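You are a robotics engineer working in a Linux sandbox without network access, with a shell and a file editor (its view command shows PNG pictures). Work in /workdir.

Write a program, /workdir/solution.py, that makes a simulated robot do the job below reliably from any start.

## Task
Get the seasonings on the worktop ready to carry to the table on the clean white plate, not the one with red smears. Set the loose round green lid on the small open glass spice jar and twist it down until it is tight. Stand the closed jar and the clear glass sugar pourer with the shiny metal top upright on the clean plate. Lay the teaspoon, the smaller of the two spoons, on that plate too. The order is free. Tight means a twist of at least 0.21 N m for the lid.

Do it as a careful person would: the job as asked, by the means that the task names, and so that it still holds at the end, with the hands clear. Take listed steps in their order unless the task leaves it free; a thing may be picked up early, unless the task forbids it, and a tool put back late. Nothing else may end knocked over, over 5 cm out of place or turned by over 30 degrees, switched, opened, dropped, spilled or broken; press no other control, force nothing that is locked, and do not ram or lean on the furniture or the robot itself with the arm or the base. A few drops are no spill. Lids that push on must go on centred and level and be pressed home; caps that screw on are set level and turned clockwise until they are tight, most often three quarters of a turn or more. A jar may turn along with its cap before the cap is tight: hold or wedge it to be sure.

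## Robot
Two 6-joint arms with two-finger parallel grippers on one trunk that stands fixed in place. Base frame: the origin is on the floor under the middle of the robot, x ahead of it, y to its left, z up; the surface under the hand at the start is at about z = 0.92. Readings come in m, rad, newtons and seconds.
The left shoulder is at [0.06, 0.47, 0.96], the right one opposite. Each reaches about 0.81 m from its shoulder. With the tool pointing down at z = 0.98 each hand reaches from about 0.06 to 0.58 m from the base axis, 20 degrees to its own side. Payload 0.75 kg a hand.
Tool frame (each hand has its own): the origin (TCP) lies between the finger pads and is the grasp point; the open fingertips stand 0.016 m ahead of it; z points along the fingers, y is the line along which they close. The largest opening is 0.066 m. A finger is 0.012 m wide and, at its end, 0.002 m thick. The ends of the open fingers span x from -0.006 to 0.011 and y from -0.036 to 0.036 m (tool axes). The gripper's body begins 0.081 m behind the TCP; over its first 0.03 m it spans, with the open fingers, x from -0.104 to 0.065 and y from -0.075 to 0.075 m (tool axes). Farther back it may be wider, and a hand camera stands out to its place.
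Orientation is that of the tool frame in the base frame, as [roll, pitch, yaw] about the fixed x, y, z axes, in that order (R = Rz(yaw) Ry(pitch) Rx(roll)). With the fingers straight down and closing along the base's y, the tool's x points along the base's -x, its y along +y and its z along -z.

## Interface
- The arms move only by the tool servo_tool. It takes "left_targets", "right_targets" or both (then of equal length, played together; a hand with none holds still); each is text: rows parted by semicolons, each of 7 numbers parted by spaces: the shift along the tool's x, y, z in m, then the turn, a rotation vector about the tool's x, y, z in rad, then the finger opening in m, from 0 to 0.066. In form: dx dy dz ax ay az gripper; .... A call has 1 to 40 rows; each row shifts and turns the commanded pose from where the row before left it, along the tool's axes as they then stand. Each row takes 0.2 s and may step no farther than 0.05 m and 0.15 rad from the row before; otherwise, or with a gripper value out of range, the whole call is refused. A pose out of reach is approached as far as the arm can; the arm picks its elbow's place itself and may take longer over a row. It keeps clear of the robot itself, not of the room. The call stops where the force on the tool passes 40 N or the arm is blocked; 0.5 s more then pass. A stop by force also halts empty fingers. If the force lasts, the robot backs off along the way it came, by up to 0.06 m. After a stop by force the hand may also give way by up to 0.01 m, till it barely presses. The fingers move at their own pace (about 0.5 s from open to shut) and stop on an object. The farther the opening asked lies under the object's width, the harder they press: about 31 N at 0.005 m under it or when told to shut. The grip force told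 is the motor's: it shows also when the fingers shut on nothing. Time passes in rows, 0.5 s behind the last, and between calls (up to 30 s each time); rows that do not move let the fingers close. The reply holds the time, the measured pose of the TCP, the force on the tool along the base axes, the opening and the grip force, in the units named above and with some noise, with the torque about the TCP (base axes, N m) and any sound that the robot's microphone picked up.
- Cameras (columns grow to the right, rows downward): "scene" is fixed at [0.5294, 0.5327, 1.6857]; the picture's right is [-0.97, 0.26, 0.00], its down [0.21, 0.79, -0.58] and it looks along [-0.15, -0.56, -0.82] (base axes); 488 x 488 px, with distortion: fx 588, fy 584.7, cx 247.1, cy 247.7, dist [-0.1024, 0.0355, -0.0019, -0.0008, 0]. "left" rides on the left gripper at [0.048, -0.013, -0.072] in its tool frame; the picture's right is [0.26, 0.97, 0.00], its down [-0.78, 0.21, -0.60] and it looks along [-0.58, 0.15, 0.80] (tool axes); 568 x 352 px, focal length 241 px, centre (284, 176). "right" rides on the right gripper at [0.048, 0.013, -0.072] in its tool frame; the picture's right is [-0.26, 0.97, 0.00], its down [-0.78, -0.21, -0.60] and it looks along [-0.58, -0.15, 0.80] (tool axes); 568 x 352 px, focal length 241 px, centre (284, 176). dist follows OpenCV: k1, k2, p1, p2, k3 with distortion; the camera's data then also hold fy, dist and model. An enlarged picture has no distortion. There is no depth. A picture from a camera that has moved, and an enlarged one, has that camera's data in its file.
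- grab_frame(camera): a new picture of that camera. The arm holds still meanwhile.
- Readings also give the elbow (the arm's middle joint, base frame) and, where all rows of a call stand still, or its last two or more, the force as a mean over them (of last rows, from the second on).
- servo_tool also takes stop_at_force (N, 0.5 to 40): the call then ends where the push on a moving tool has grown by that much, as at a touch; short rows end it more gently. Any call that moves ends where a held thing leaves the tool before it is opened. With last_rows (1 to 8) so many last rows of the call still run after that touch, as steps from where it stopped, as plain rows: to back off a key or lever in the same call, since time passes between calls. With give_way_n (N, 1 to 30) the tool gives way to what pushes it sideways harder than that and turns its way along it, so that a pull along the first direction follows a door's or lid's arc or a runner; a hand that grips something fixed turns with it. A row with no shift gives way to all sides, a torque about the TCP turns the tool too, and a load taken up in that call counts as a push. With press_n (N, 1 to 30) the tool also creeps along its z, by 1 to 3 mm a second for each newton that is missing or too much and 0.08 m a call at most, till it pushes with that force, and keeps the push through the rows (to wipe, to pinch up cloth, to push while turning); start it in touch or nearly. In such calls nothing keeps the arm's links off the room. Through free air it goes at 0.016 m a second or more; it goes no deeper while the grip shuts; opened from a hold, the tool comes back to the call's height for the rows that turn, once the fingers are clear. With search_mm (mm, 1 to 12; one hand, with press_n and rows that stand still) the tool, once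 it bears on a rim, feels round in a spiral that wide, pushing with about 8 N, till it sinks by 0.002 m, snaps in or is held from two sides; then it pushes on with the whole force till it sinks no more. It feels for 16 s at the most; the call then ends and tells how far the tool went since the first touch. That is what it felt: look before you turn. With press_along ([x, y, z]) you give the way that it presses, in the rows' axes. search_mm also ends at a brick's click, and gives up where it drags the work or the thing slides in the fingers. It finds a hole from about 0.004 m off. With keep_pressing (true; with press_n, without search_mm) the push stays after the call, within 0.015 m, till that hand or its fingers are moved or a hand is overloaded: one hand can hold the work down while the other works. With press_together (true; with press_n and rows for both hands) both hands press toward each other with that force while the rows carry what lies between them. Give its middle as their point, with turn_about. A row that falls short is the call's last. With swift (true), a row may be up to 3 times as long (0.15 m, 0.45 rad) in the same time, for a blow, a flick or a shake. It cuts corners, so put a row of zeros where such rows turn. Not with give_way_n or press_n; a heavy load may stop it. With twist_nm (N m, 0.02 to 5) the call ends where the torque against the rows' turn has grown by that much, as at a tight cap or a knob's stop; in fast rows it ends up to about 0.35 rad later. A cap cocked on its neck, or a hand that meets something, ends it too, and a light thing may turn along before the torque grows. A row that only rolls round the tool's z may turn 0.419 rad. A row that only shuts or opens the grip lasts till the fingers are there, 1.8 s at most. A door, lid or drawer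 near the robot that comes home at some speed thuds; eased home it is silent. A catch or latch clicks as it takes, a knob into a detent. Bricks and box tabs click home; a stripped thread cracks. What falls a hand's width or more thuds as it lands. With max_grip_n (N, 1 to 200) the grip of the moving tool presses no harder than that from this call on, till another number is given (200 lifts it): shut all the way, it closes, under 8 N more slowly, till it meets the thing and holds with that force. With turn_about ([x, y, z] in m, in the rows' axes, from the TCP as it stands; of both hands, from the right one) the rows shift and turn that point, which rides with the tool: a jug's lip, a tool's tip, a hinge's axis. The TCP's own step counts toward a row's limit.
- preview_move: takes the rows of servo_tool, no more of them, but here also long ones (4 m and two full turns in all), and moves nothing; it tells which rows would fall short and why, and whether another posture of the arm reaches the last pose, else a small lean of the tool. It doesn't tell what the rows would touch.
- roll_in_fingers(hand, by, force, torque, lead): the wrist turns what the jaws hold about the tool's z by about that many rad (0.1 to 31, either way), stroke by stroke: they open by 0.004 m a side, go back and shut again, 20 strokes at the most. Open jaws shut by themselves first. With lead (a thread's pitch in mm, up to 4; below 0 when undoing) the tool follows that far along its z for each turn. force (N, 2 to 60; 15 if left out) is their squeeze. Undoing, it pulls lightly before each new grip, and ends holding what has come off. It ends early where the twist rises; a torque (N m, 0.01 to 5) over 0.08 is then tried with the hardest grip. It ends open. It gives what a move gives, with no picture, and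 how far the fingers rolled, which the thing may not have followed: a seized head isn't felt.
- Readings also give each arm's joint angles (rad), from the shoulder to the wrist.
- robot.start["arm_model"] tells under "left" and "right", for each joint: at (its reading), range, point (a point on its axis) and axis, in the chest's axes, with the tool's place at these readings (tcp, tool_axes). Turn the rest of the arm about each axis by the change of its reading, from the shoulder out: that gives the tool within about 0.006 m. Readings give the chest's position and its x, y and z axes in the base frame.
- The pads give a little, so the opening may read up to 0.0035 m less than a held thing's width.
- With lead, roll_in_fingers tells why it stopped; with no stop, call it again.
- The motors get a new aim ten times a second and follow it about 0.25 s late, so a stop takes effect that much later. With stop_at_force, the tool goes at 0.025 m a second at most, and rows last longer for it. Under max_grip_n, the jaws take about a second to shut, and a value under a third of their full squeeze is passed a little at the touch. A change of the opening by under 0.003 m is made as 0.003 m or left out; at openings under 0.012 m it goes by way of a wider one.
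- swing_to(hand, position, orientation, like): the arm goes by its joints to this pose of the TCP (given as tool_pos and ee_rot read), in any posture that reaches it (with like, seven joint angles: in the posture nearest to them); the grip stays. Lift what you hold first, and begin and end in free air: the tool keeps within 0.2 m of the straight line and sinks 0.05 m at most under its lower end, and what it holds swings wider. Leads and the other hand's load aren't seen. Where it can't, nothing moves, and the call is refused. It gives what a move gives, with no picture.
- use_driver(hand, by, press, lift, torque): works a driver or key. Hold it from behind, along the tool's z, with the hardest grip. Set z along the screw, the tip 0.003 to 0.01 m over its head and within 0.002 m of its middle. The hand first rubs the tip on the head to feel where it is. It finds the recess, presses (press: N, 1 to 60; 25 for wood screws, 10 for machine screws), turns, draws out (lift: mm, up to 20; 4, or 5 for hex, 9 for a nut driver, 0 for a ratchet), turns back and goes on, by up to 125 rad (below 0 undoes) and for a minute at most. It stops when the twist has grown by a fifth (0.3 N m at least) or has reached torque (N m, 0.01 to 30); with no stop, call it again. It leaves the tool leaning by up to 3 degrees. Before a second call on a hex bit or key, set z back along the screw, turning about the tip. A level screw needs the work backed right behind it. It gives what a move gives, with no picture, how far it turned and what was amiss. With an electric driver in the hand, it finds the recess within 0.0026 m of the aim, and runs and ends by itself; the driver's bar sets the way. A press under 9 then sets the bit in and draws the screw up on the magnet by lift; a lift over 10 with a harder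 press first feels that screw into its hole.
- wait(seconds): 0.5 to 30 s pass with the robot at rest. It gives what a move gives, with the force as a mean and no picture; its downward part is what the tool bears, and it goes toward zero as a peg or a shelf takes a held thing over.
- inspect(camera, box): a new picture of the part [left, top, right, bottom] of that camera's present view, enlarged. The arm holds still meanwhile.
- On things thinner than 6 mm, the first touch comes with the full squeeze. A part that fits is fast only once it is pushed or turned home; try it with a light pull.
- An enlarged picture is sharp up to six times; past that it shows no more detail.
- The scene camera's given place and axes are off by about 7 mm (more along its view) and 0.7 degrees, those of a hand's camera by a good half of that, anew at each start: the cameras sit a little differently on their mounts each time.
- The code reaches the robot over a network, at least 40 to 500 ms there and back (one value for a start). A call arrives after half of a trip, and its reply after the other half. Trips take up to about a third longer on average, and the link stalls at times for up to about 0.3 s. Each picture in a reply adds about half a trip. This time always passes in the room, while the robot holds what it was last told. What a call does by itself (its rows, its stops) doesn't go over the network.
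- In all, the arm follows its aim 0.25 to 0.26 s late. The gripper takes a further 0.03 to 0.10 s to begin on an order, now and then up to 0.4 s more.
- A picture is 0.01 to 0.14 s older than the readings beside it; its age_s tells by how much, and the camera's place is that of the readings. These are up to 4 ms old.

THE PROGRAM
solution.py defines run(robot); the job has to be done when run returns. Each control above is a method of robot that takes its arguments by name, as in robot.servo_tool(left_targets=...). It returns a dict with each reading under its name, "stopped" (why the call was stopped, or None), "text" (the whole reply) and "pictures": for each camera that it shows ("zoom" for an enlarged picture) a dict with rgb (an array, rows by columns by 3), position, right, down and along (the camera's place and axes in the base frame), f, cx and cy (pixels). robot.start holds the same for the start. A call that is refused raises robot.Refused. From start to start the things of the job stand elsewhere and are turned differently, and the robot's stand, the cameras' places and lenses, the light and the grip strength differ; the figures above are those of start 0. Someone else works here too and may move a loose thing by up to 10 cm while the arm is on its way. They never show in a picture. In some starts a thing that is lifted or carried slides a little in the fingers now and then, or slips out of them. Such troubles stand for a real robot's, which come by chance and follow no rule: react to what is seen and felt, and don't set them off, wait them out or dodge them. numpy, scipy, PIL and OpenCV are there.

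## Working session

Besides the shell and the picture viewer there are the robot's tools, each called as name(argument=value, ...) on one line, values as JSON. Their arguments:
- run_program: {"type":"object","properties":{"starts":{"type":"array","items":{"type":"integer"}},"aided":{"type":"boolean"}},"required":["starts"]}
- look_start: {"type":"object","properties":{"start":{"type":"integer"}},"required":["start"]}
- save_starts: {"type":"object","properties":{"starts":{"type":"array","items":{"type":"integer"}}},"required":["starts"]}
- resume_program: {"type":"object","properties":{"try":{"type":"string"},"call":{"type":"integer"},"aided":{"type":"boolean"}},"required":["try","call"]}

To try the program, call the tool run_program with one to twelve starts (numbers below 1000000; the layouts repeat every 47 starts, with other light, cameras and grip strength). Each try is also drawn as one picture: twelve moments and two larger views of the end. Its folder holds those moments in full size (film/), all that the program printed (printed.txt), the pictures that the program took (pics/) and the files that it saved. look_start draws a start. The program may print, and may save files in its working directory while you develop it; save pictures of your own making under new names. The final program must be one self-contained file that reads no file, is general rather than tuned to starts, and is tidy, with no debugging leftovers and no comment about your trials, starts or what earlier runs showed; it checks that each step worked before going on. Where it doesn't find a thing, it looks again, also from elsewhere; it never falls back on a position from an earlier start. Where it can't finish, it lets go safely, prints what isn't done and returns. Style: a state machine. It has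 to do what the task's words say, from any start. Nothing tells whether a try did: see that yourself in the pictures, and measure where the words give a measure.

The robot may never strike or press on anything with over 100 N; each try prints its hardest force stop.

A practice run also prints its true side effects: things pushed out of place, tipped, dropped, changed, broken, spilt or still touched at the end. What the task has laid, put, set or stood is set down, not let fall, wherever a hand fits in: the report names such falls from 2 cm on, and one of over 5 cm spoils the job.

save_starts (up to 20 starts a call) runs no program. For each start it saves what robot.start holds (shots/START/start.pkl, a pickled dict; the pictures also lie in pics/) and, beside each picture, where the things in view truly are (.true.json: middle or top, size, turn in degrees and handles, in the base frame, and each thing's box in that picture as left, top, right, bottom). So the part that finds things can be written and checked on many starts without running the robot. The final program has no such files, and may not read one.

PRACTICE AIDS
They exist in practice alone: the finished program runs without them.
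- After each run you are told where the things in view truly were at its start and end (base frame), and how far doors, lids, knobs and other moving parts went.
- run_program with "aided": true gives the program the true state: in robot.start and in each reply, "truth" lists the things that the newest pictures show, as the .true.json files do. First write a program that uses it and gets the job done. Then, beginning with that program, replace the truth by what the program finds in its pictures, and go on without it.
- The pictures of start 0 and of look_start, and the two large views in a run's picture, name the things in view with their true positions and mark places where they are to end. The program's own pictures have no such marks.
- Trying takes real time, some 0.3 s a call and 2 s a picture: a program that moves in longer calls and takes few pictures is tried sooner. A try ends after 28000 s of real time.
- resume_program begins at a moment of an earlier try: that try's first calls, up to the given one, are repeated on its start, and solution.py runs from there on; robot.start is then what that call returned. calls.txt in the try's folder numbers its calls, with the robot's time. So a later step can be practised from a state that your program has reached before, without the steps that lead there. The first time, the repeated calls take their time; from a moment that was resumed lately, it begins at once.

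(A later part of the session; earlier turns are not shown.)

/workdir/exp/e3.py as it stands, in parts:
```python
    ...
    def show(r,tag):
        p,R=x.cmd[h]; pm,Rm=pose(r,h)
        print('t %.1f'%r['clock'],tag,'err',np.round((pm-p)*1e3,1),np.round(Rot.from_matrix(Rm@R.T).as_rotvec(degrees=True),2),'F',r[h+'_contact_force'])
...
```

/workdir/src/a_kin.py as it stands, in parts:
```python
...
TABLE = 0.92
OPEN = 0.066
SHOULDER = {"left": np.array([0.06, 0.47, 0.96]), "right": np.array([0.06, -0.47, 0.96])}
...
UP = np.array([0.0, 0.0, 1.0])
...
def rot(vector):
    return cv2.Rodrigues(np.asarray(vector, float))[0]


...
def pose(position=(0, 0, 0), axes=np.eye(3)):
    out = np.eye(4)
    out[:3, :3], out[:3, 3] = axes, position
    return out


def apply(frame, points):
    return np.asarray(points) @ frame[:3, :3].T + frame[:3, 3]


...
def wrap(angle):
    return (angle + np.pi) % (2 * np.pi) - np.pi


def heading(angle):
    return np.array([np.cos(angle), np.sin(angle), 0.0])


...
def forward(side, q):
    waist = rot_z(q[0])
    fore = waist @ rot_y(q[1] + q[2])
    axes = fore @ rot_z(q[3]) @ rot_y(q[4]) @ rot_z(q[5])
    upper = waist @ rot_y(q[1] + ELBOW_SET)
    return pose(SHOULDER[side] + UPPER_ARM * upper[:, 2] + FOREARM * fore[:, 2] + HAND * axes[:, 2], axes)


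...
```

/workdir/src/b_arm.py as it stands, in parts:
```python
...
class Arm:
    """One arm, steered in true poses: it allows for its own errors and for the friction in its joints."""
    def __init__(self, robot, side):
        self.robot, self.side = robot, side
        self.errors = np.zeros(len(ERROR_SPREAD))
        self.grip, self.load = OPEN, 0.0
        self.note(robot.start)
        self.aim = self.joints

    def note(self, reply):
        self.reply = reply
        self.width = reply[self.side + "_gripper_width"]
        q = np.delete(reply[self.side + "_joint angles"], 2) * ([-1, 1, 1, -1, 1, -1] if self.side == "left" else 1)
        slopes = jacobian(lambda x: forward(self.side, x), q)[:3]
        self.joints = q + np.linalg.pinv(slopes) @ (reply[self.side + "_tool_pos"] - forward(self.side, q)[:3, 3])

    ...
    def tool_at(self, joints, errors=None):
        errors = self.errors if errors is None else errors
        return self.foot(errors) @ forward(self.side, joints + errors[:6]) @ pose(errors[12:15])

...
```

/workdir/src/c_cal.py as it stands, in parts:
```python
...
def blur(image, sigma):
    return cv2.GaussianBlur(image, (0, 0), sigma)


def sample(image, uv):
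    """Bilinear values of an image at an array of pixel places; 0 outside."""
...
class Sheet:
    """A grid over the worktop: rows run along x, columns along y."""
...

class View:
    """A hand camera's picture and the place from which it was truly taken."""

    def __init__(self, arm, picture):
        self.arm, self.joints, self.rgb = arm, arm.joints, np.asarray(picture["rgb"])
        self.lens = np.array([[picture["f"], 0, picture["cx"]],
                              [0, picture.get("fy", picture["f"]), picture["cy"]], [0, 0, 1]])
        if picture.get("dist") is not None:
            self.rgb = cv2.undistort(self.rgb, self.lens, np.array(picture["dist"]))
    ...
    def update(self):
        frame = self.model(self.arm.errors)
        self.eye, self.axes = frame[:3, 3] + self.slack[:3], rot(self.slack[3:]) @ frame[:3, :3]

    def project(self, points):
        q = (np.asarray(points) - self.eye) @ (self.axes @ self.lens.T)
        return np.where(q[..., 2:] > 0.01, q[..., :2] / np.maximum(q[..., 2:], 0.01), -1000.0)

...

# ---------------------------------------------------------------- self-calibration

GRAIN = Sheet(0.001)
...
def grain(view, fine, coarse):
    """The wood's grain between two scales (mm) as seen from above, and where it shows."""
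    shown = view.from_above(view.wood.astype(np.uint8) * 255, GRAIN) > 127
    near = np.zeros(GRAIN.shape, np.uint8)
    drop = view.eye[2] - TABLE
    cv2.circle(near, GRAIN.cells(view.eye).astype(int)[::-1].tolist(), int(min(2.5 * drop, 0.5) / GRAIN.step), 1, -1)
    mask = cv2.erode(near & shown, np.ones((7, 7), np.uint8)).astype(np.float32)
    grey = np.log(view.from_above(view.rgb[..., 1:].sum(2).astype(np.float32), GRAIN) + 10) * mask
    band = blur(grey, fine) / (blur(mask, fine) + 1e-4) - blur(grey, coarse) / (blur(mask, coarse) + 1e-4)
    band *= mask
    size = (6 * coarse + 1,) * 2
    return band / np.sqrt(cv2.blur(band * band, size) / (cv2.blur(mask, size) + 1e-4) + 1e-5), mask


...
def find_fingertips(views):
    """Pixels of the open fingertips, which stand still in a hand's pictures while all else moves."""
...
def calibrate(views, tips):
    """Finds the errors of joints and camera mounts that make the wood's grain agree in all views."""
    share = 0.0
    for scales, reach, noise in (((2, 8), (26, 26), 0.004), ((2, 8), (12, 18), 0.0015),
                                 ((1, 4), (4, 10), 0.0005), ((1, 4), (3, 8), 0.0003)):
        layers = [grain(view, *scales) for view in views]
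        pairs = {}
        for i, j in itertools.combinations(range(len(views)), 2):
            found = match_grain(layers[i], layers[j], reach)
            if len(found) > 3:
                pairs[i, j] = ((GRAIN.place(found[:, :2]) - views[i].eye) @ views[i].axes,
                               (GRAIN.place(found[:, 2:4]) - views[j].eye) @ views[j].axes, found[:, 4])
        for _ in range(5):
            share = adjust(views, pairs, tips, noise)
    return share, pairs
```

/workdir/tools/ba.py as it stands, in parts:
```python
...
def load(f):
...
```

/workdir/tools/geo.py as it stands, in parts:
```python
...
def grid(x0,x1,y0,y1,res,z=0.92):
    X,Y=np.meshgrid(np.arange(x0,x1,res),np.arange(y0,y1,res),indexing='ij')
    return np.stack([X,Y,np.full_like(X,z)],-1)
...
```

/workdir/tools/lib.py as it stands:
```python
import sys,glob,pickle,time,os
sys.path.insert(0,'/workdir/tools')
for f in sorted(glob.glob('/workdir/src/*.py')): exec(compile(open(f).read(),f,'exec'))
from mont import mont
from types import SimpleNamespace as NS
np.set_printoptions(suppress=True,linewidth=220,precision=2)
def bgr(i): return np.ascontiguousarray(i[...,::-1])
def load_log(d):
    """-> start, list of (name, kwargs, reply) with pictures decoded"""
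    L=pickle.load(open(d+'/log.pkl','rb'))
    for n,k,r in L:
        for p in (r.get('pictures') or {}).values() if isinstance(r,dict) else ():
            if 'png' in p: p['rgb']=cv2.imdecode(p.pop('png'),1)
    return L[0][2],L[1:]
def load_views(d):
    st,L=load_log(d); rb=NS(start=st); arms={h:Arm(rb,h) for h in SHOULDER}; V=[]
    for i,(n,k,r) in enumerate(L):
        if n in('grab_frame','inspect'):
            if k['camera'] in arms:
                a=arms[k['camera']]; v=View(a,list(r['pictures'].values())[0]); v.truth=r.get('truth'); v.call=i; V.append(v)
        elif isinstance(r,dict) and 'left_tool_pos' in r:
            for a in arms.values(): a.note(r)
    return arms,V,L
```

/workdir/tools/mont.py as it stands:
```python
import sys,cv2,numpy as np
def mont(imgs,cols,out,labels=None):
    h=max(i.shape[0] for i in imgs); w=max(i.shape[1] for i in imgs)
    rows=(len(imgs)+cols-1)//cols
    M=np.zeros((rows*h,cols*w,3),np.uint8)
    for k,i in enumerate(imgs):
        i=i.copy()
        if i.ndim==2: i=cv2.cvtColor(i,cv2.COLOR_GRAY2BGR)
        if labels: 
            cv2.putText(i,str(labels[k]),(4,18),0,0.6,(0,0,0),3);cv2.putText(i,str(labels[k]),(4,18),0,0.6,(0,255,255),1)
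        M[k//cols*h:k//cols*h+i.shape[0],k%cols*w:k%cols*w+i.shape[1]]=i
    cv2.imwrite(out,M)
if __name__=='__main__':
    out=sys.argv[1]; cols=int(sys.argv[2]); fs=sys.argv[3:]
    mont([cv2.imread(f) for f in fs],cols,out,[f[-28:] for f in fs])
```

View /workdir/view/a.png

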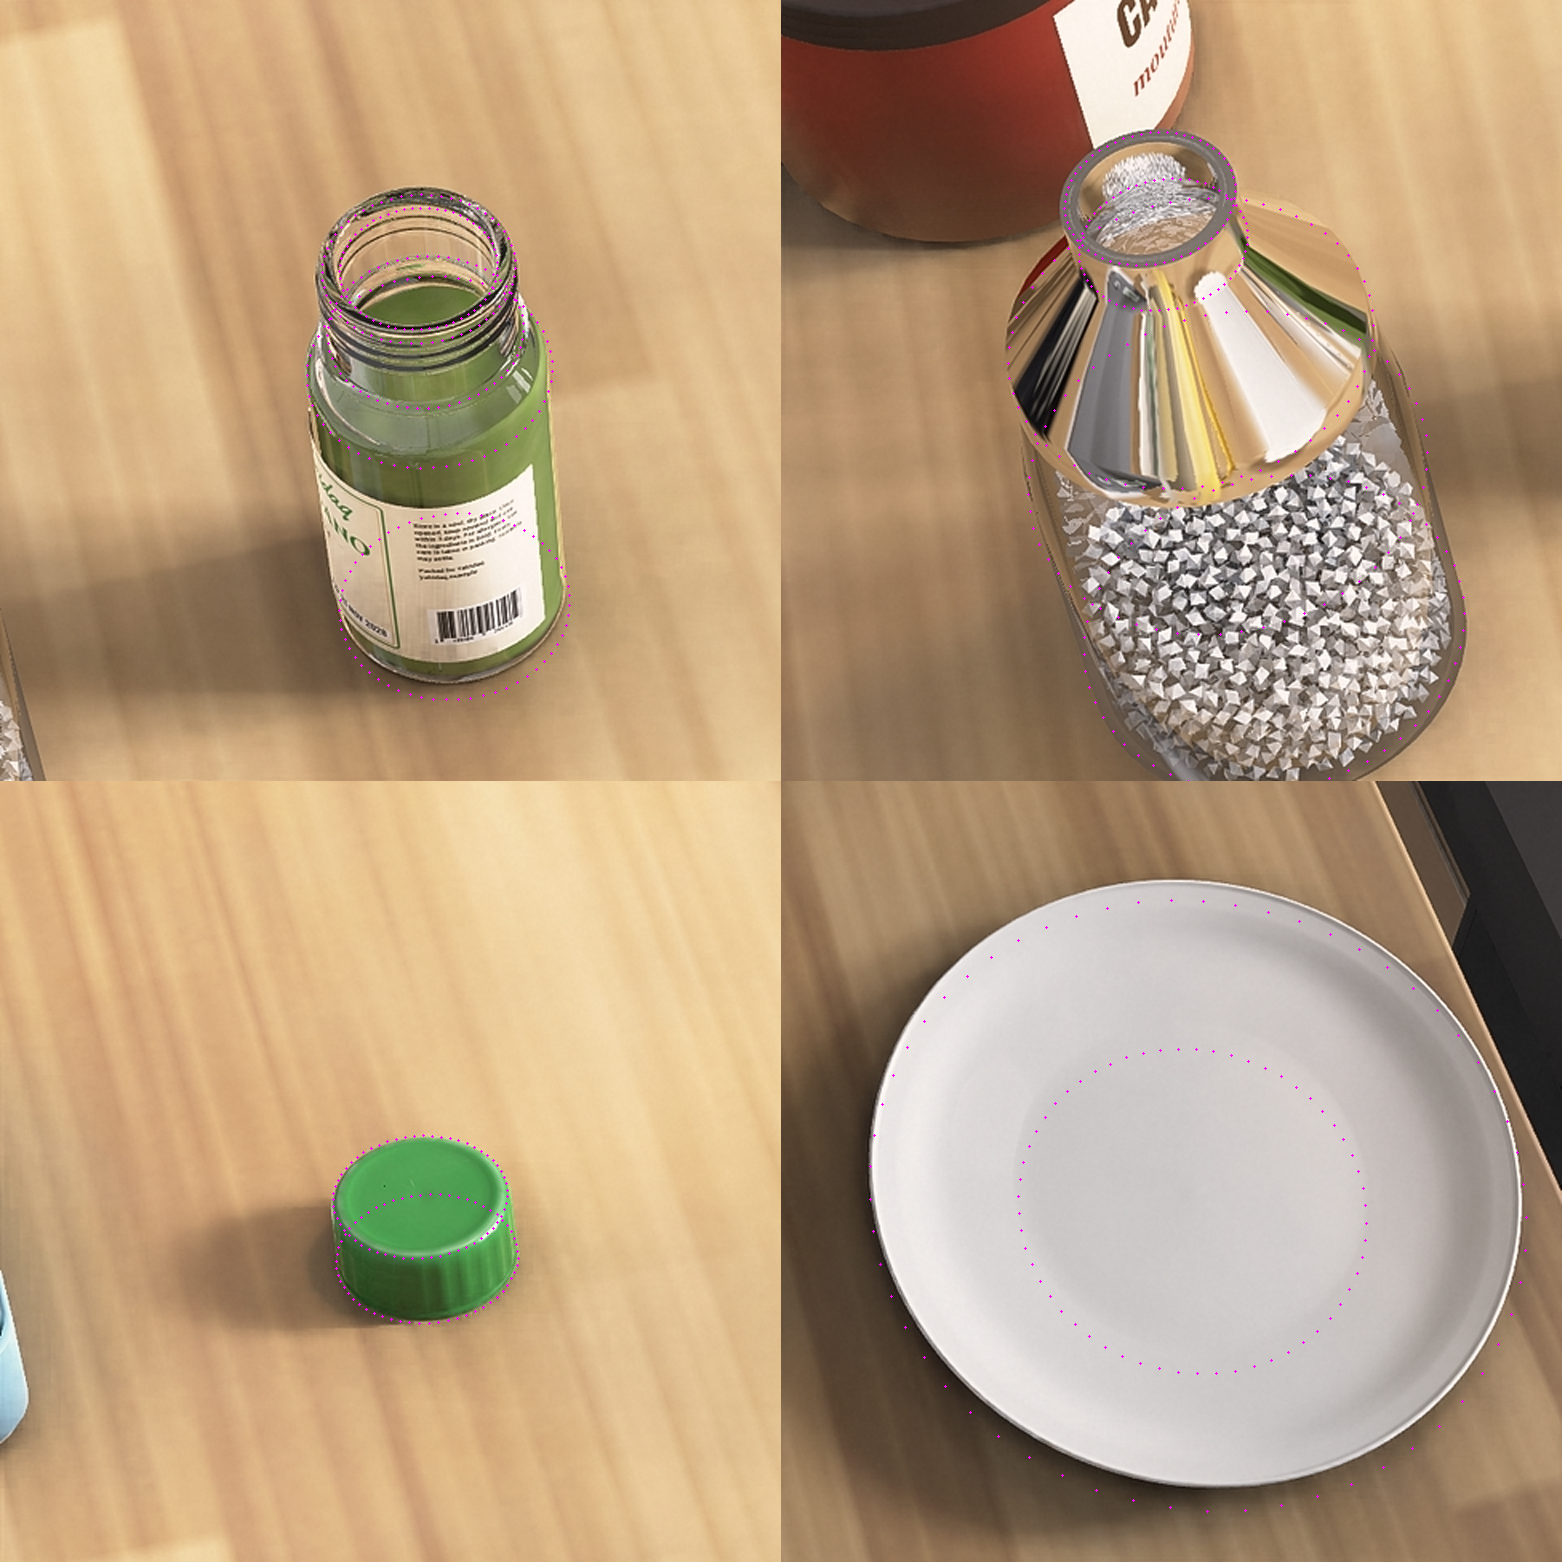

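```bash
cd /workdir; cat >> tools/lib.py <<'E'
def old_views(d):
    L=pickle.load(open(d+'/log.pkl','rb')); rb=NS(start=L[0][1]); arms={h:Arm(rb,h) for h in SHOULDER}; V=[]
    for t,r,e in L:
        if t=='pic': a=arms[e[0]]; a.note(e[2]); V.append(View(a,r['pictures'][e[0]]))
    return arms,V,None
def cal_views(d,n=18):
    """calibrated views of a run (cached)"""
    old='006_' in d; arms,V,L=(old_views if old else load_views)(d); S=V if old else V[:n]
    if not os.path.exists(d+'/cal.pkl'):
        tips={a:find_fingertips([v for v in S if v.arm is a]) for a in arms.values()}
        sh=calibrate(S,tips); pickle.dump(({h:a.errors for h,a in arms.items()},[v.slack for v in S],sh[0] if isinstance(sh,tuple) else sh),open(d+'/cal.pkl','wb'))
    E,K,sh=pickle.load(open(d+'/cal.pkl','rb'))
    for h in arms: arms[h].errors=E[h]
    for v,k in zip(S,K): v.slack=k
    for v in V: v.update()
    return arms,V,L
NAMES={'lid':'lid','jar':'spice jar','pourer':'sugar pourer','spoon':'teaspoon','plate':'side plate'}
def start_truth(d):
    s=int(d.rstrip('/').split('start')[-1])%47; T={}
    import json
    for c in ['scene','left','right']:
        for t in json.load(open(f'/workdir/shots/{s}/pics/000_{c}.true.json'))['things']: T.setdefault(t['name'],t)
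    return {k:np.array([*T[n]['centre'][:2],np.radians(T[n]['yaw'])]) for k,n in NAMES.items() if n in T}
def lid_offset(V,lid):
    P=[]; lid=np.r_[lid[:2],0.929]
    for v in V:
        uv=v.project(lid)
        if not(30<uv[0]<540 and 25<uv[1]<320): continue
        f=v.rgb.astype(float); g=((f[...,1]>1.25*f[...,0])&(f[...,1]>1.25*f[...,2])).astype(np.uint8); k,lab,st,cen=cv2.connectedComponentsWithStats(g)
        i=lab[int(uv[1]),int(uv[0])]
        if i==0: continue
        ray=v.axes@np.linalg.inv(v.lens)@np.r_[cen[i],1]; P.append(v.eye+ray*(lid[2]-v.eye[2])/ray[2]-lid)
    return np.r_[np.median(P,0)[:2],0]
E
cat > /tmp/t9.py <<'E'
exec(open('/workdir/tools/lib.py').read())
ims=[]; labs=[]
for d in sorted(glob.glob('runs/00[67]_*')):
    arms,V,L=cal_views(d); T=start_truth(d); off=lid_offset(V,T['lid']); print(d,off*1e3)
    for name in ('jar','pourer'):
        c=np.r_[T[name][:2],TABLE]+off; best=[]
        for v in V:
            e=v.eye-c; u=np.cross(UP,e); u/=np.linalg.norm(u)
            G=c+np.arange(-.05,.05,.0005)[None,:,None]*u+np.arange(.16,-.03,-.0005)[:,None,None]*UP
            im=sample(v.rgb,v.project(G)); dark=(im.max(2)<70).mean()
            if dark<0.2 and np.hypot(*e[:2])>0.6*e[2]: best.append((np.linalg.norm(e)*np.linalg.norm(e)/np.hypot(*e[:2]),im,e))
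        best.sort(key=lambda b:b[0])
        for b in best[:2]: ims.append(bgr(b[1])); labs.append('%.0f'%np.degrees(np.arctan2(b[2][2]-.1,np.hypot(*b[2][:2]))))
mont(ims,8,'view/a.png',labs)
E
python3 /tmp/t9.py
```

```text
runs/006_start0 [2.77 1.53 0.  ]
runs/006_start23 [-3.75 -1.71  0.  ]
runs/006_start28 [ 1.58 -0.95  0.  ]
runs/006_start7 [-0.61 -2.61  0.  ]
runs/007_start1 [ 6.5  -0.61  0.  ]
runs/007_start29 [ 0.26 -0.27  0.  ]
```

View /workdir/view/a.png

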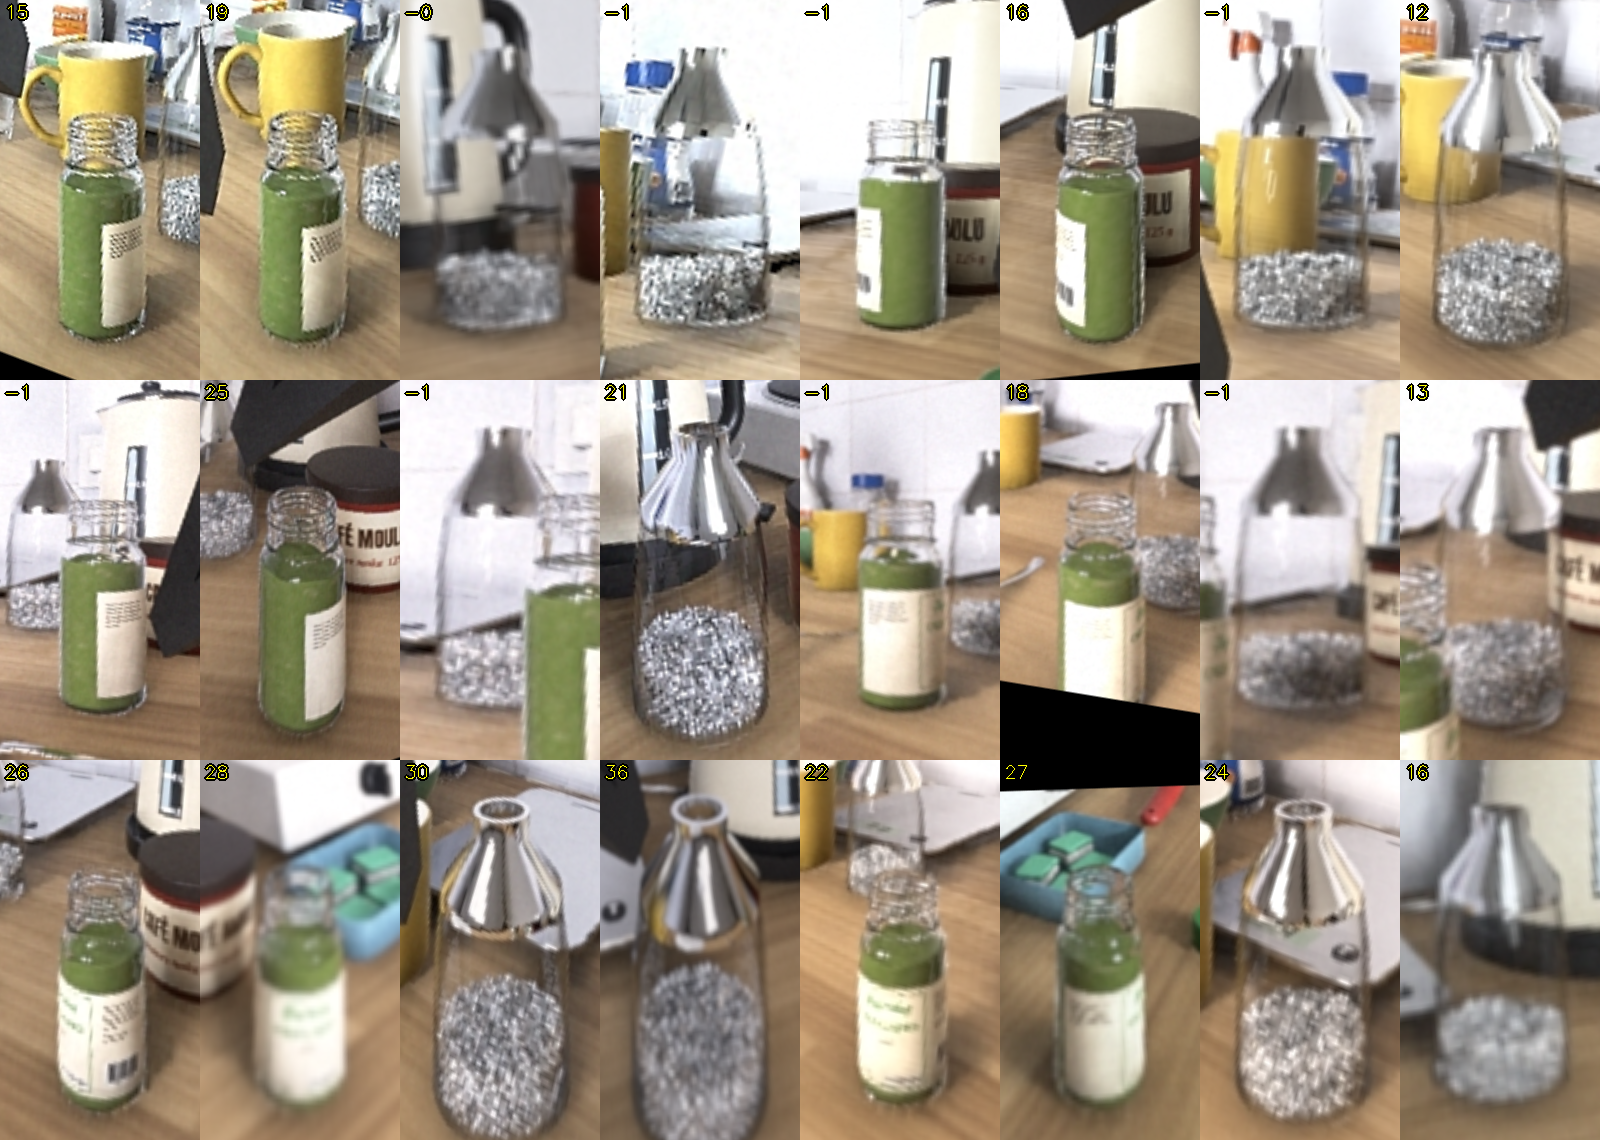

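```bash
cd /workdir; cat > /tmp/t10.py <<'E'
exec(open('/workdir/tools/lib.py').read())
FING=np.array([[0.0098,0,0.016],[-0.0008,0,0.016],[0.0098,0.002,0.016],[0.029,0,-0.042],[-0.0105,0,-0.042],[0.029,0.016,-0.042],[0.029,0.03,-0.06],[-0.014,0,-0.06],[-0.012,0.06,-0.06],[-0.012,0.03,-0.042]])
def fmask(v,w=OPEN):
    m=np.zeros(v.rgb.shape[:2],np.uint8); T=v.arm.tool_at(v.joints)
    for s in (-1,1):
        P=(FING+[0,w/2,0])*[1,s,1]; cv2.fillConvexPoly(m,cv2.convexHull(v.project(apply(T,P)).astype(np.int32)),1)
    return m
S={}; ims=[]
for d in sorted(glob.glob('runs/00[67]_*')):
    arms,V,L=cal_views(d); T=start_truth(d); off=lid_offset(V,T['lid'])
    for i,v in enumerate(V):
        m=fmask(v)
        if i in (0,len(V)-1) and len(ims)<6:
            im=bgr(v.rgb); cv2.drawContours(im,cv2.findContours(m,0,1)[0],-1,(0,0,255),1); ims.append(im)
        lg=np.log(blur(v.rgb.astype(np.float32),1.2)+4); warm=lg[...,0]-lg[...,2]; green=lg[...,1]-0.67*lg[...,0]-0.33*lg[...,2]; F=np.dstack([warm,green,lg[...,1]])
        if v.wood.mean()<0.03: continue
        ref=np.median(F[v.wood],0); S.setdefault('woodref',[]).append(np.r_[ref[:2],np.exp(ref[2])])
        F=np.dstack([warm/ref[0],green-ref[1],lg[...,1]-ref[2]]).astype(np.float32); ok=1-cv2.dilate(m,np.ones((9,9),np.uint8))
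        sp=T['spoon']; u=heading(sp[2])
        pts={'lid':np.r_[T['lid'][:2],.929],'olive':np.r_[T['jar'][:2],.98],'jarlow':np.r_[T['jar'][:2],.94],'sugar':np.r_[T['pourer'][:2],.94],'cone':np.r_[T['pourer'][:2],1.02],'plate':np.r_[T['plate'][:2],.926],
             'bowl':np.r_[sp[:2],.927]+0.047*u,'handle':np.r_[sp[:2],.927]-0.045*u,'wood':np.r_[T['lid'][:2],.92]+[-.07,0,0],'finger':apply(v.arm.tool_at(v.joints),[0.005,0.034,0])-off}
        for k,p in pts.items():
            uv=v.project(p+off)[None]
            if sample(ok,uv)[0]>0 or k=='finger': S.setdefault(k,[]).append(sample(F,uv)[0])
for k,x in S.items(): print('%8s'%k,len(x),*[np.percentile(np.array(x)[:,j],[2,15,50,85,98]) for j in range(3)])
mont(ims,3,'view/a.png')
E
python3 /tmp/t10.py
```

```text
 woodref 188 [0.35 0.39 0.44 0.47 0.53] [-0.06 -0.05 -0.04 -0.02  0.01] [105.79 116.91 142.63 177.45 221.59]
    wood 68 [0.71 0.89 1.01 1.06 1.08] [0.   0.   0.01 0.04 0.13] [0.02 0.09 0.14 0.18 0.22]
  finger 188 [-0.19 -0.06  0.1   0.34  0.56] [-0.03 -0.    0.01  0.02  0.04] [-1.25 -1.14 -0.97 -0.84 -0.74]
     lid 69 [-0.41 -0.29 -0.16 -0.06  0.38] [0.16 0.54 0.63 0.66 0.69] [-0.4  -0.2  -0.12 -0.07 -0.01]
    bowl 64 [0.04 0.09 0.16 0.25 0.34] [-0.01  0.01  0.02  0.03  0.04] [-0.71 -0.57 -0.3  -0.05  0.24]
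   olive 78 [0.57 0.75 0.88 0.99 1.13] [0.19 0.23 0.25 0.28 0.29] [-0.36 -0.27 -0.2  -0.12 -0.02]
  jarlow 85 [0.01 0.12 0.34 1.04 1.17] [-0.    0.03  0.06  0.27  0.3 ] [-0.42 -0.25  0.24  0.52  0.62]
   sugar 99 [-0.19 -0.09 -0.03  0.04  0.13] [-0.01  0.02  0.02  0.03  0.03] [-0.27 -0.12  0.07  0.19  0.32]
    cone 81 [-0.17 -0.08  0.05  0.22  0.33] [0.01 0.01 0.02 0.04 0.04] [-0.42 -0.34 -0.07  0.24  0.63]
  handle 69 [-0.04  0.19  0.48  0.79  0.95] [-0.02  0.    0.01  0.02  0.06] [-0.56 -0.3  -0.03  0.2   0.4 ]
   plate 74 [-0.03 -0.01  0.    0.03  0.05] [0.   0.03 0.03 0.04 0.05] [0.28 0.48 0.55 0.61 0.66]
```

View /workdir/view/a.png

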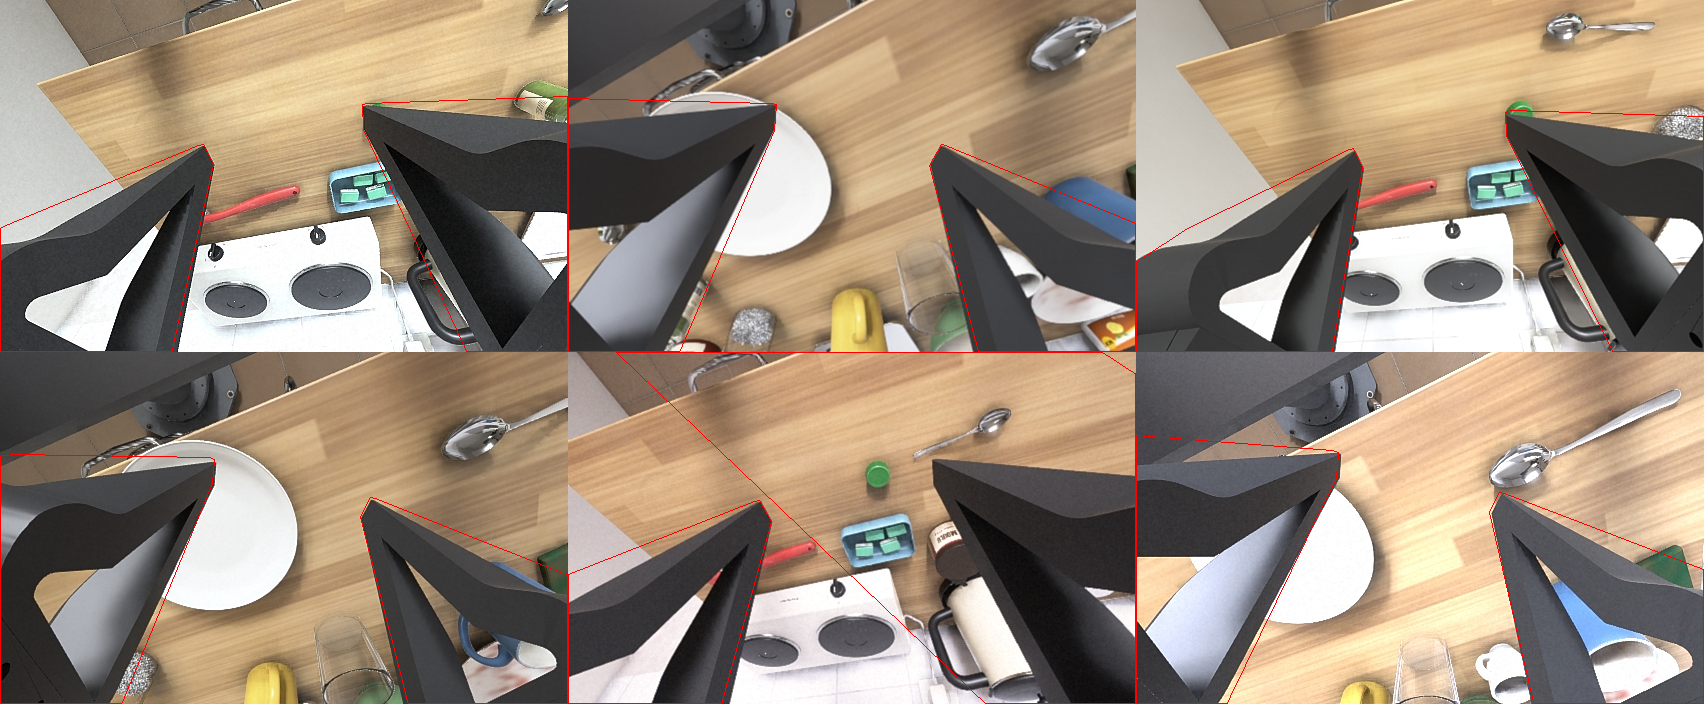

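```bash
cd /workdir; python3 - <<'E'
s=open('src/c_cal.py').read()
a=s.index('class View:'); b=s.index('# ---------------------------------------------------------------- self-calibration')
s=s[:a]+'''def ramp(x, zero, one):
    return np.clip((x - zero) / (one - zero), 0, 1)


FINGER_HULL = np.array([[0.01, 0, 0.016], [-0.001, 0, 0.016], [0.01, 0.002, 0.016], [0.029, 0, -0.042],
                        [0.029, 0.015, -0.042], [0.024, 0.035, -0.046], [-0.016, 0, -0.065], [-0.012, 0.06, -0.055]])


class View:
    """A hand camera's picture, the place from which it was truly taken, and what its colours suggest."""

    def __init__(self, arm, picture):
        self.arm, self.joints, self.width, self.rgb = arm, arm.joints, arm.width, np.asarray(picture["rgb"])
        self.lens = np.array([[picture["f"], 0, picture["cx"]],
                              [0, picture.get("fy", picture["f"]), picture["cy"]], [0, 0, 1]])
        if picture.get("dist") is not None:
            self.rgb = cv2.undistort(self.rgb, self.lens, np.array(picture["dist"]))
        u, _, vt = np.linalg.svd(np.array([picture["right"], picture["down"], picture["along"]]).T)
        self.mount = np.linalg.inv(forward(arm.side, self.joints)) @ pose(picture["position"], u @ vt)
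        self.slack = np.zeros(6)
        self.update()
        self.read_colours()

    def in_tool(self, errors):
        return pose(self.mount[:3, 3] + errors[6:9], rot(errors[9:12]) @ self.mount[:3, :3])

    def model(self, errors):
        return self.arm.tool_at(self.joints, errors) @ self.in_tool(errors)

    def update(self):
        frame = self.model(self.arm.errors)
        self.eye, self.axes = frame[:3, 3] + self.slack[:3], rot(self.slack[3:]) @ frame[:3, :3]
        self.clear = np.ones(self.rgb.shape[:2], np.float32)
        for side in (-1, 1):
            self.hide(apply(self.arm.tool_at(self.joints), (FINGER_HULL + [0, self.width / 2, 0]) * [1, side, 1]))

    def hide(self, points):
        """Leaves out the part of the picture that a body with these corners covers."""
        hull = cv2.convexHull(self.project(points).astype(np.int32))
        cv2.fillConvexPoly(self.clear, hull, 0)
        cv2.polylines(self.clear, [hull], True, 0, 7)

    def project(self, points):
        q = (np.asarray(points) - self.eye) @ (self.axes @ self.lens.T)
        return np.where(q[..., 2:] > 0.005, q[..., :2] / np.maximum(q[..., 2:], 0.005), -1000.0)

    def from_above(self, image, sheet, height=0.0):
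        """The image as it falls on a level plane, on the sheet's grid."""
        plane = np.array([[0, sheet.step, sheet.origin[0]], [sheet.step, 0, sheet.origin[1]],
                          [0, 0, TABLE + height]])
        plane[:, 2] -= self.eye
        ahead = (np.arange(sheet.shape[0])[:, None] * (self.axes[:, 2] @ plane[:, 1])
                 + np.arange(sheet.shape[1]) * (self.axes[:, 2] @ plane[:, 0]) > -self.axes[:, 2] @ plane[:, 2])
        return ahead * cv2.warpPerspective(image, self.lens @ self.axes.T @ plane, sheet.shape[::-1],
                                           flags=cv2.INTER_LINEAR | cv2.WARP_INVERSE_MAP)

    def read_colours(self):
        """Rates each pixel from 0 to 1 for the colours of the job, with the wood as the colour standard."""
        red, light, blue = np.moveaxis(np.log(blur(self.rgb.astype(np.float32), 0.8) + 4), 2, 0)
        warm, green = red - blue, light - 0.67 * red - 0.33 * blue
        wood = (warm > 0.22) & (warm < 0.8) & (abs(green + 0.03) < 0.1) & (light > 4.3) & (self.clear > 0)
        if wood.mean() > 0.03:
            self.arm.wood = [float(np.median(x[wood])) for x in (warm, green, light)]
        warm, green, light = warm / self.arm.wood[0], green - self.arm.wood[1], light - self.arm.wood[2]
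        plain = ramp(abs(green - 0.01), 0.15, 0.07)
        pale = plain * ramp(warm, 0.85, 0.25) * ramp(warm, -0.7, -0.4)
        white = pale * ramp(cv2.morphologyEx(light, cv2.MORPH_OPEN, np.ones((7, 7))), 0.1, 0.35)
        olive = ramp(green, 0.07, 0.19) * ramp(green, 0.48, 0.38) * ramp(warm, 0.2, 0.5) * ramp(warm, 2.0, 1.5)
        self.colours = {
            "wood": plain * ramp(warm, 0.5, 0.75) * ramp(warm, 1.9, 1.5) * ramp(light, -0.9, -0.6),
            "white": white, "pale": pale, "grey": pale - white, "olive": olive,
            "jar": np.minimum(olive + pale * ramp(light, -0.15, 0.1), 1),
            "green": ramp(green, 0.12, 0.5) * ramp(warm, -0.9, -0.6) * ramp(warm, 0.9, 0.6)}


'''+s[b:]
s=s.replace("shown = view.from_above(view.wood.astype(np.uint8) * 255, GRAIN) > 127","shown = view.from_above(view.colours[\"wood\"] * view.clear, GRAIN) > 0.5")
s=s.replace("    return share, pairs\n","    return share\n")
open('src/c_cal.py','w').write(s)
s=open('src/b_arm.py').read()
s=s.replace("        self.grip, self.load = OPEN, 0.0\n","        self.grip, self.load = OPEN, 0.0\n        self.wood = [0.44, -0.04, 5.0]\n")
open('src/b_arm.py','w').write(s)
E
cat > /tmp/t11.py <<'E'
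exec(open('/workdir/tools/lib.py').read())
# orthophotos of the spoon in its own frame
ims=[]
for d in sorted(glob.glob('runs/00[67]_*')):
    arms,V,L=cal_views(d); T=start_truth(d); off=lid_offset(V,T['lid']); c=np.r_[T['spoon'][:2],TABLE]+off; u=heading(T['spoon'][2]); n=np.cross(UP,u)
    B=[]
    for v in V:
        G=c+np.arange(-.085,.085,.00025)[None,:,None]*u+np.arange(.025,-.025,-.00025)[:,None,None]*n+0.007*UP
        uv=v.project(G)
        if sample(v.clear,uv).mean()>0.97: e=v.eye-c; B.append((np.linalg.norm(e)**2/e[2],sample(v.rgb,uv),e))
    B.sort(key=lambda b:b[0])
    for b in B[:2]:
        im=bgr(b[1]); 
        for x in range(-70,71,10): cv2.line(im,(340+4*x,0),(340+4*x,8),(0,0,255),1)
        cv2.putText(im,'%.0f %.0f %.0f'%(b[2]@u*1e3,b[2]@n*1e3,b[2][2]*1e3),(5,190),0,.5,(255,0,0),1); ims.append(im)
mont(ims,2,'view/a.png')
E
python3 /tmp/t11.py
```

```text
(no output)
```

View /workdir/view/a.png

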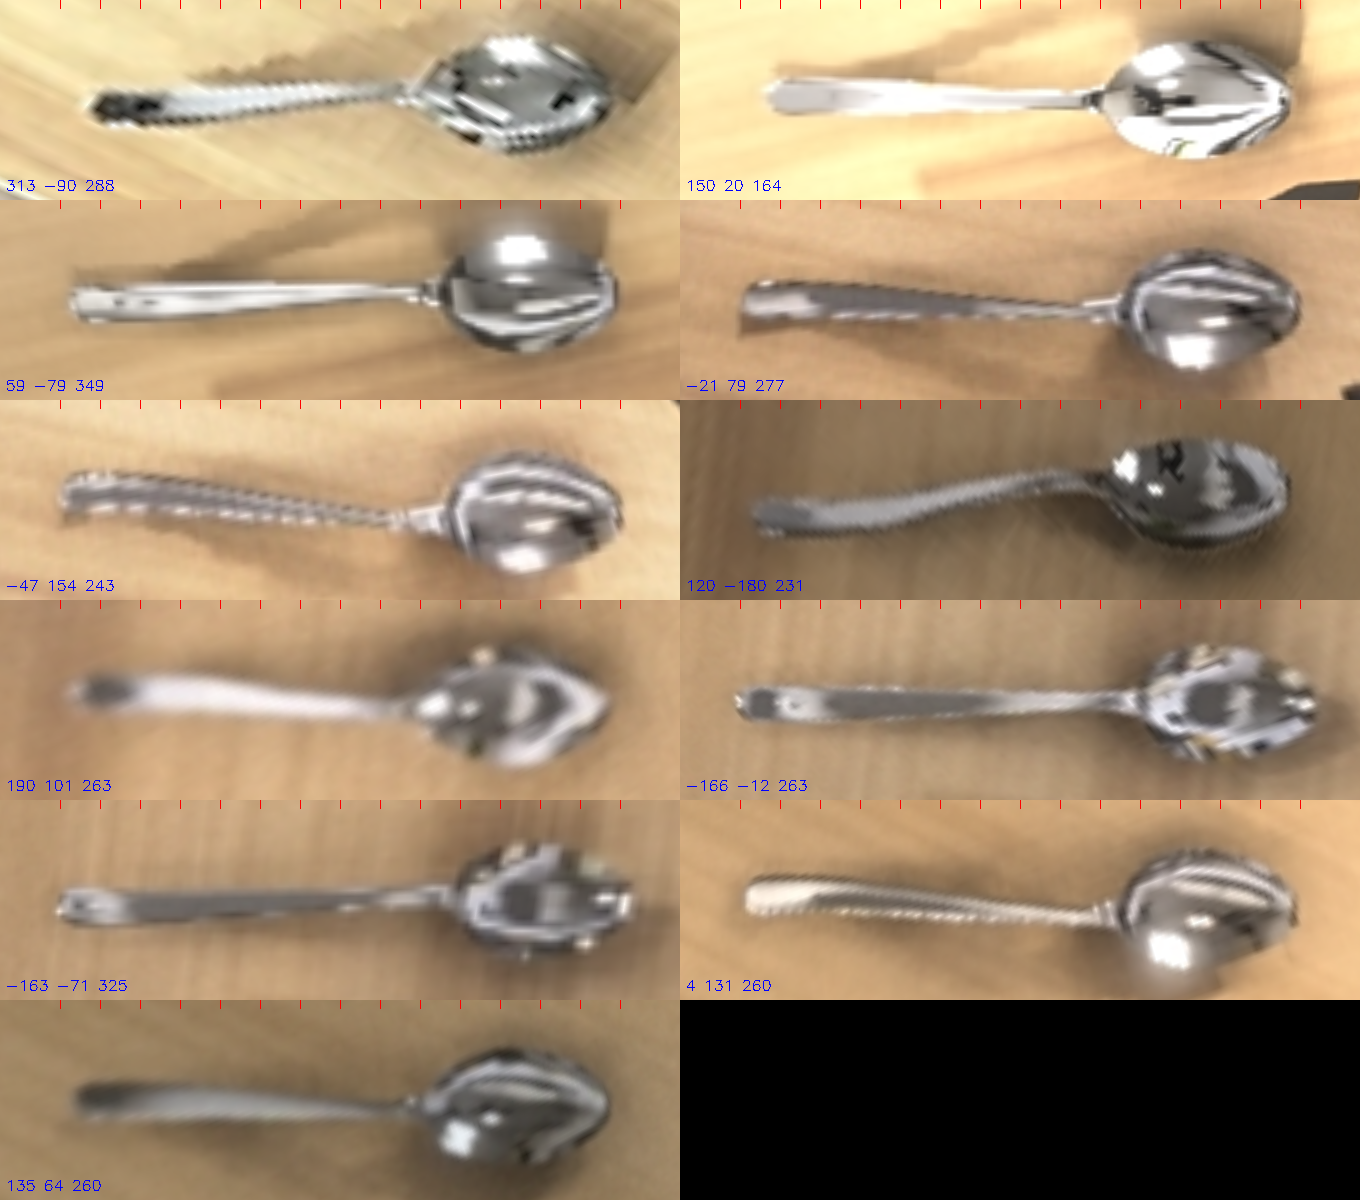

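```bash
cd /workdir; cat > src/d_find.py <<'E'
# ---------------------------------------------------------------- finding the things

# Round things as parts: colour, radius, lowest and highest point, weight in the score.
ROUND_PARTS = {
    "plate": [("white", 0.1, 0.02, 0.02, 1.0)],
    "lid": [("green", 0.0193, 0.0, 0.018, 1.0)],
    "jar": [("jar", 0.0205, 0.002, 0.073, 0.5), ("olive", 0.0195, 0.057, 0.073, 0.7)],
    "pourer": [("grey", 0.031, 0.003, 0.032, 0.8), ("pale", 0.028, 0.092, 0.102, 0.3)],
}
# The teaspoon from the end of its handle to the tip of its bowl: place along it, half width, height.
SPOON = np.array([[-0.065, 0.0045, 0.002], [-0.053, 0.0045, 0.0025], [-0.04, 0.004, 0.004], [-0.027, 0.0037, 0.006],
                  [-0.014, 0.0032, 0.009], [-0.001, 0.0026, 0.0115], [0.012, 0.002, 0.013], [0.028, 0.008, 0.01],
                  [0.037, 0.013, 0.009], [0.047, 0.0145, 0.009], [0.057, 0.013, 0.009], [0.066, 0.008, 0.009]])
# A colour that each thing shows, whichever way it is seen, at a height over its middle.
CUES = {"plate": ("white", 0.01), "lid": ("green", 0.009), "jar": ("olive", 0.062), "pourer": ("grey", 0.018),
        "spoon": ("grey", 0.009)}
SURE = {"plate": 0.4, "lid": 0.4, "jar": 0.3, "pourer": 0.3, "spoon": 0.25}
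SEARCH = Sheet(0.004, y=(-0.5, 0.5))


def round_outline(radius, low, high, places, eye, gap):
    """Points just inside and just outside the outline of upright cylinders, as an eye sees them."""
    offset = eye[:2] - places[:, :2]
    limit = np.arccos(np.minimum(radius / np.linalg.norm(offset, axis=1, keepdims=True), 1))
    count, levels = (15, 0) if high == low else (7, 2 if high - low < radius else 4)
    arc = np.linspace(-0.9, 0.9, count)
    angles = np.c_[arc * limit, np.pi + arc * (np.pi - limit), np.tile([-1, 1], levels) * limit]
    angles += np.arctan2(offset[:, 1:], offset[:, :1])
    heights = np.r_[[low] * count, [high] * count, np.repeat(np.linspace(low, high, levels + 2)[1:-1], 2)]
    lift = np.r_[[-0.6] * count, [0.6] * count, [0] * 2 * levels] * (high > low)
    return [np.stack([places[:, :1] + (radius + g) * np.cos(angles), places[:, 1:2] + (radius + g) * np.sin(angles),
                      np.broadcast_to(heights + g * lift, angles.shape)], -1) for g in (-gap, gap)]


def spoon_outline(places, gap):
    sides = []
    for g in (-gap, gap):
        half = np.maximum(SPOON[:, 1] + g, 0)
        along = np.r_[SPOON[:, 0], SPOON[:, 0], -0.069 - g, -0.069 - g, 0.07 + g, 0.07 + g]
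        across = np.r_[half, -half, 0.001, -0.001, 0.001, -0.001]
        heights = np.r_[SPOON[:, 2], SPOON[:, 2], 0.002, 0.002, 0.009, 0.009]
        c, s = np.cos(places[:, 2:]), np.sin(places[:, 2:])
        sides.append(np.stack([places[:, :1] + c * along - s * across, places[:, 1:2] + s * along + c * across,
                               np.broadcast_to(heights, (len(places), len(heights)))], -1))
    return sides


def match(name, places, views, gap, floor=0.0):
    """How well a thing's outline fits the pictures at each place (x, y, turn), and how much of it they show."""
    total, seen = np.zeros(len(places)), np.zeros(len(places))
    for view in views:
        if name == "spoon":
            parts = [("grey", 1.0, spoon_outline(places, gap))]
        else:
            parts = [(colour, weight, round_outline(radius, low, high, places, view.eye, gap))
                     for colour, radius, low, high, weight in ROUND_PARTS[name]]
        near = np.minimum(0.25 / np.linalg.norm(view.eye - np.c_[places[:, :2], [TABLE] * len(places)], axis=1), 1) ** 2
        for colour, weight, outline in parts:
            inner, outer = (view.project(points + (TABLE + floor) * UP) for points in outline)
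            shown = sample(view.clear, inner) * sample(view.clear, outer)
            step = sample(view.colours[colour], inner) - sample(view.colours[colour], outer)
            total += near * weight * (shown * step).mean(1)
            seen += near * weight * shown.mean(1)
    return total / (seen + 0.1), seen


def refine(name, place, views, floor=0.0):
    turns = (-1, 0, 1) if name == "spoon" else (0,)
    moves = np.array(list(itertools.product((-1, 0, 1), (-1, 0, 1), turns))) * [1, 1, 20]
    for step, gap in ((0.003, 0.005), (0.0015, 0.003), (0.0007, 0.002), (0.0003, 0.0015)):
        for _ in range(5):
            best = moves[match(name, place + step * moves, views, gap, floor)[0].argmax()]
            place = place + step * best
            if not best.any():
                break
    return place


def find(name, views, near=None, within=0.0, floor=0.0):
    """The place (x, y, turn) where the pictures show a thing best, and its score."""
    colour, height = CUES[name]
    seen = sum(v.from_above(v.clear, SEARCH, floor + height) for v in views)
    cue = sum(v.from_above(v.colours[colour] * v.clear, SEARCH, floor + height) for v in views) / (seen + 0.2)
    if name == "plate":
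        cue = cv2.blur(cue * np.minimum(seen, 1), (31, 31)) / (cv2.blur(np.minimum(seen, 1), (31, 31)) + 0.1)
    places = SEARCH.place(np.argwhere(cue > 0.4)) * [1, 1, 0]
    if name == "spoon":
        # The cue marks the bowl; try the handle all round it.
        bowls = (cv2.blur(cue, (3, 3)) > 0.4) & (cv2.blur(cue, (15, 15)) < 0.4)
        turns = np.arange(0, 2 * np.pi, 0.09)
        places = (SEARCH.place(np.argwhere(bowls))[:, None] * [1, 1, 0]
                  + np.c_[-0.047 * np.cos(turns), -0.047 * np.sin(turns), turns]).reshape(-1, 3)
    if near is not None:
        places = places[np.linalg.norm(places[:, :2] - near[:2], axis=1) < within]
    found = []
    scores = match(name, places, views, 0.006, floor)[0] if len(places) else np.zeros(0)
    while len(found) < 3 and len(places):
        place = refine(name, places[scores.argmax()], views, floor)
        found.append((match(name, place[None], views, 0.004, floor)[0][0], place))
        others = np.linalg.norm(places[:, :2] - places[scores.argmax(), :2], axis=1) > 0.025
        places, scores = places[others], scores[others]
    found.sort(key=lambda f: -f[0])
    return found


E
cat > /tmp/t12.py <<'E'
exec(open('/workdir/tools/lib.py').read())
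for d in sys.argv[1:]:
    arms,V,L=cal_views(d); T=start_truth(d)
    if '006' in d: V=V[:10]+V[19:29]
    o=[]; off=None
    for name in ('lid','plate','jar','pourer','spoon'):
        t0=time.time(); f=find(name,V); e=f[0][1]-T[name]
        if off is None: off=e[:2].copy()
        o.append('%s %.2f/%.2f %s %s %.0fs'%(name,f[0][0],f[1][0] if len(f)>1 else 0,((e[:2]-off)*1e3).round(1),'%.1f'%np.degrees(wrap(e[2])) if name=='spoon' else '',time.time()-t0))
    print(d[5:],' | '.join(o))
E
python3 /tmp/t12.py runs/00[67]_*
```

```text
006_start0 lid 0.93/0.00 [0. 0.]  0s | plate 0.85/0.22 [-0.6 -0.5]  0s | jar 0.48/0.47 [-0.4 -0.8]  0s | pourer 0.75/0.23 [-0.1 -0.7]  1s | spoon 0.83/0.83 [0.3 0.2] -0.1 8s
006_start23 lid 0.94/0.17 [0. 0.]  0s | plate 0.89/0.28 [-1. -1.]  1s | jar 0.55/0.54 [-0.6  1.4]  0s | pourer 0.71/0.24 [ 0.1 -0.3]  1s | spoon 0.87/0.54 [0.9 0.3] -0.1 8s
006_start28 lid 0.91/0.15 [0. 0.]  0s | plate 0.78/0.22 [-0.9 -1.1]  0s | jar 0.56/0.12 [-0.7 -0.7]  0s | pourer 0.68/0.23 [-0.3 -0.5]  2s | spoon 0.85/0.37 [ 0.9 -0.6] -0.0 6s
006_start7 lid 0.86/0.21 [0. 0.]  0s | plate 0.86/0.86 [ 0.1 -1.5]  0s | jar 0.59/0.59 [-1.  -1.6]  0s | pourer 0.72/0.22 [ 0.3 -1.2]  1s | spoon 0.81/0.49 [ 1.2 -1.2] -0.2 9s
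007_start1 lid 0.90/0.17 [0. 0.]  0s | plate 0.92/0.18 [-0.5  0.5]  0s | jar 0.59/0.59 [-1.   0.2]  0s | pourer 0.63/0.22 [-0.3  0.5]  1s | spoon 0.78/0.47 [0.2 0.1] -0.1 6s
007_start29 lid 0.91/0.21 [0. 0.]  0s | plate 0.87/0.20 [ 0.8 -0.4]  0s | jar 0.61/0.16 [-1.2 -0.2]  0s | pourer 0.55/0.27 [ 1.3 -0.4]  1s | spoon 0.83/0.42 [ 1.6 -1.2] 0.3 7s
```

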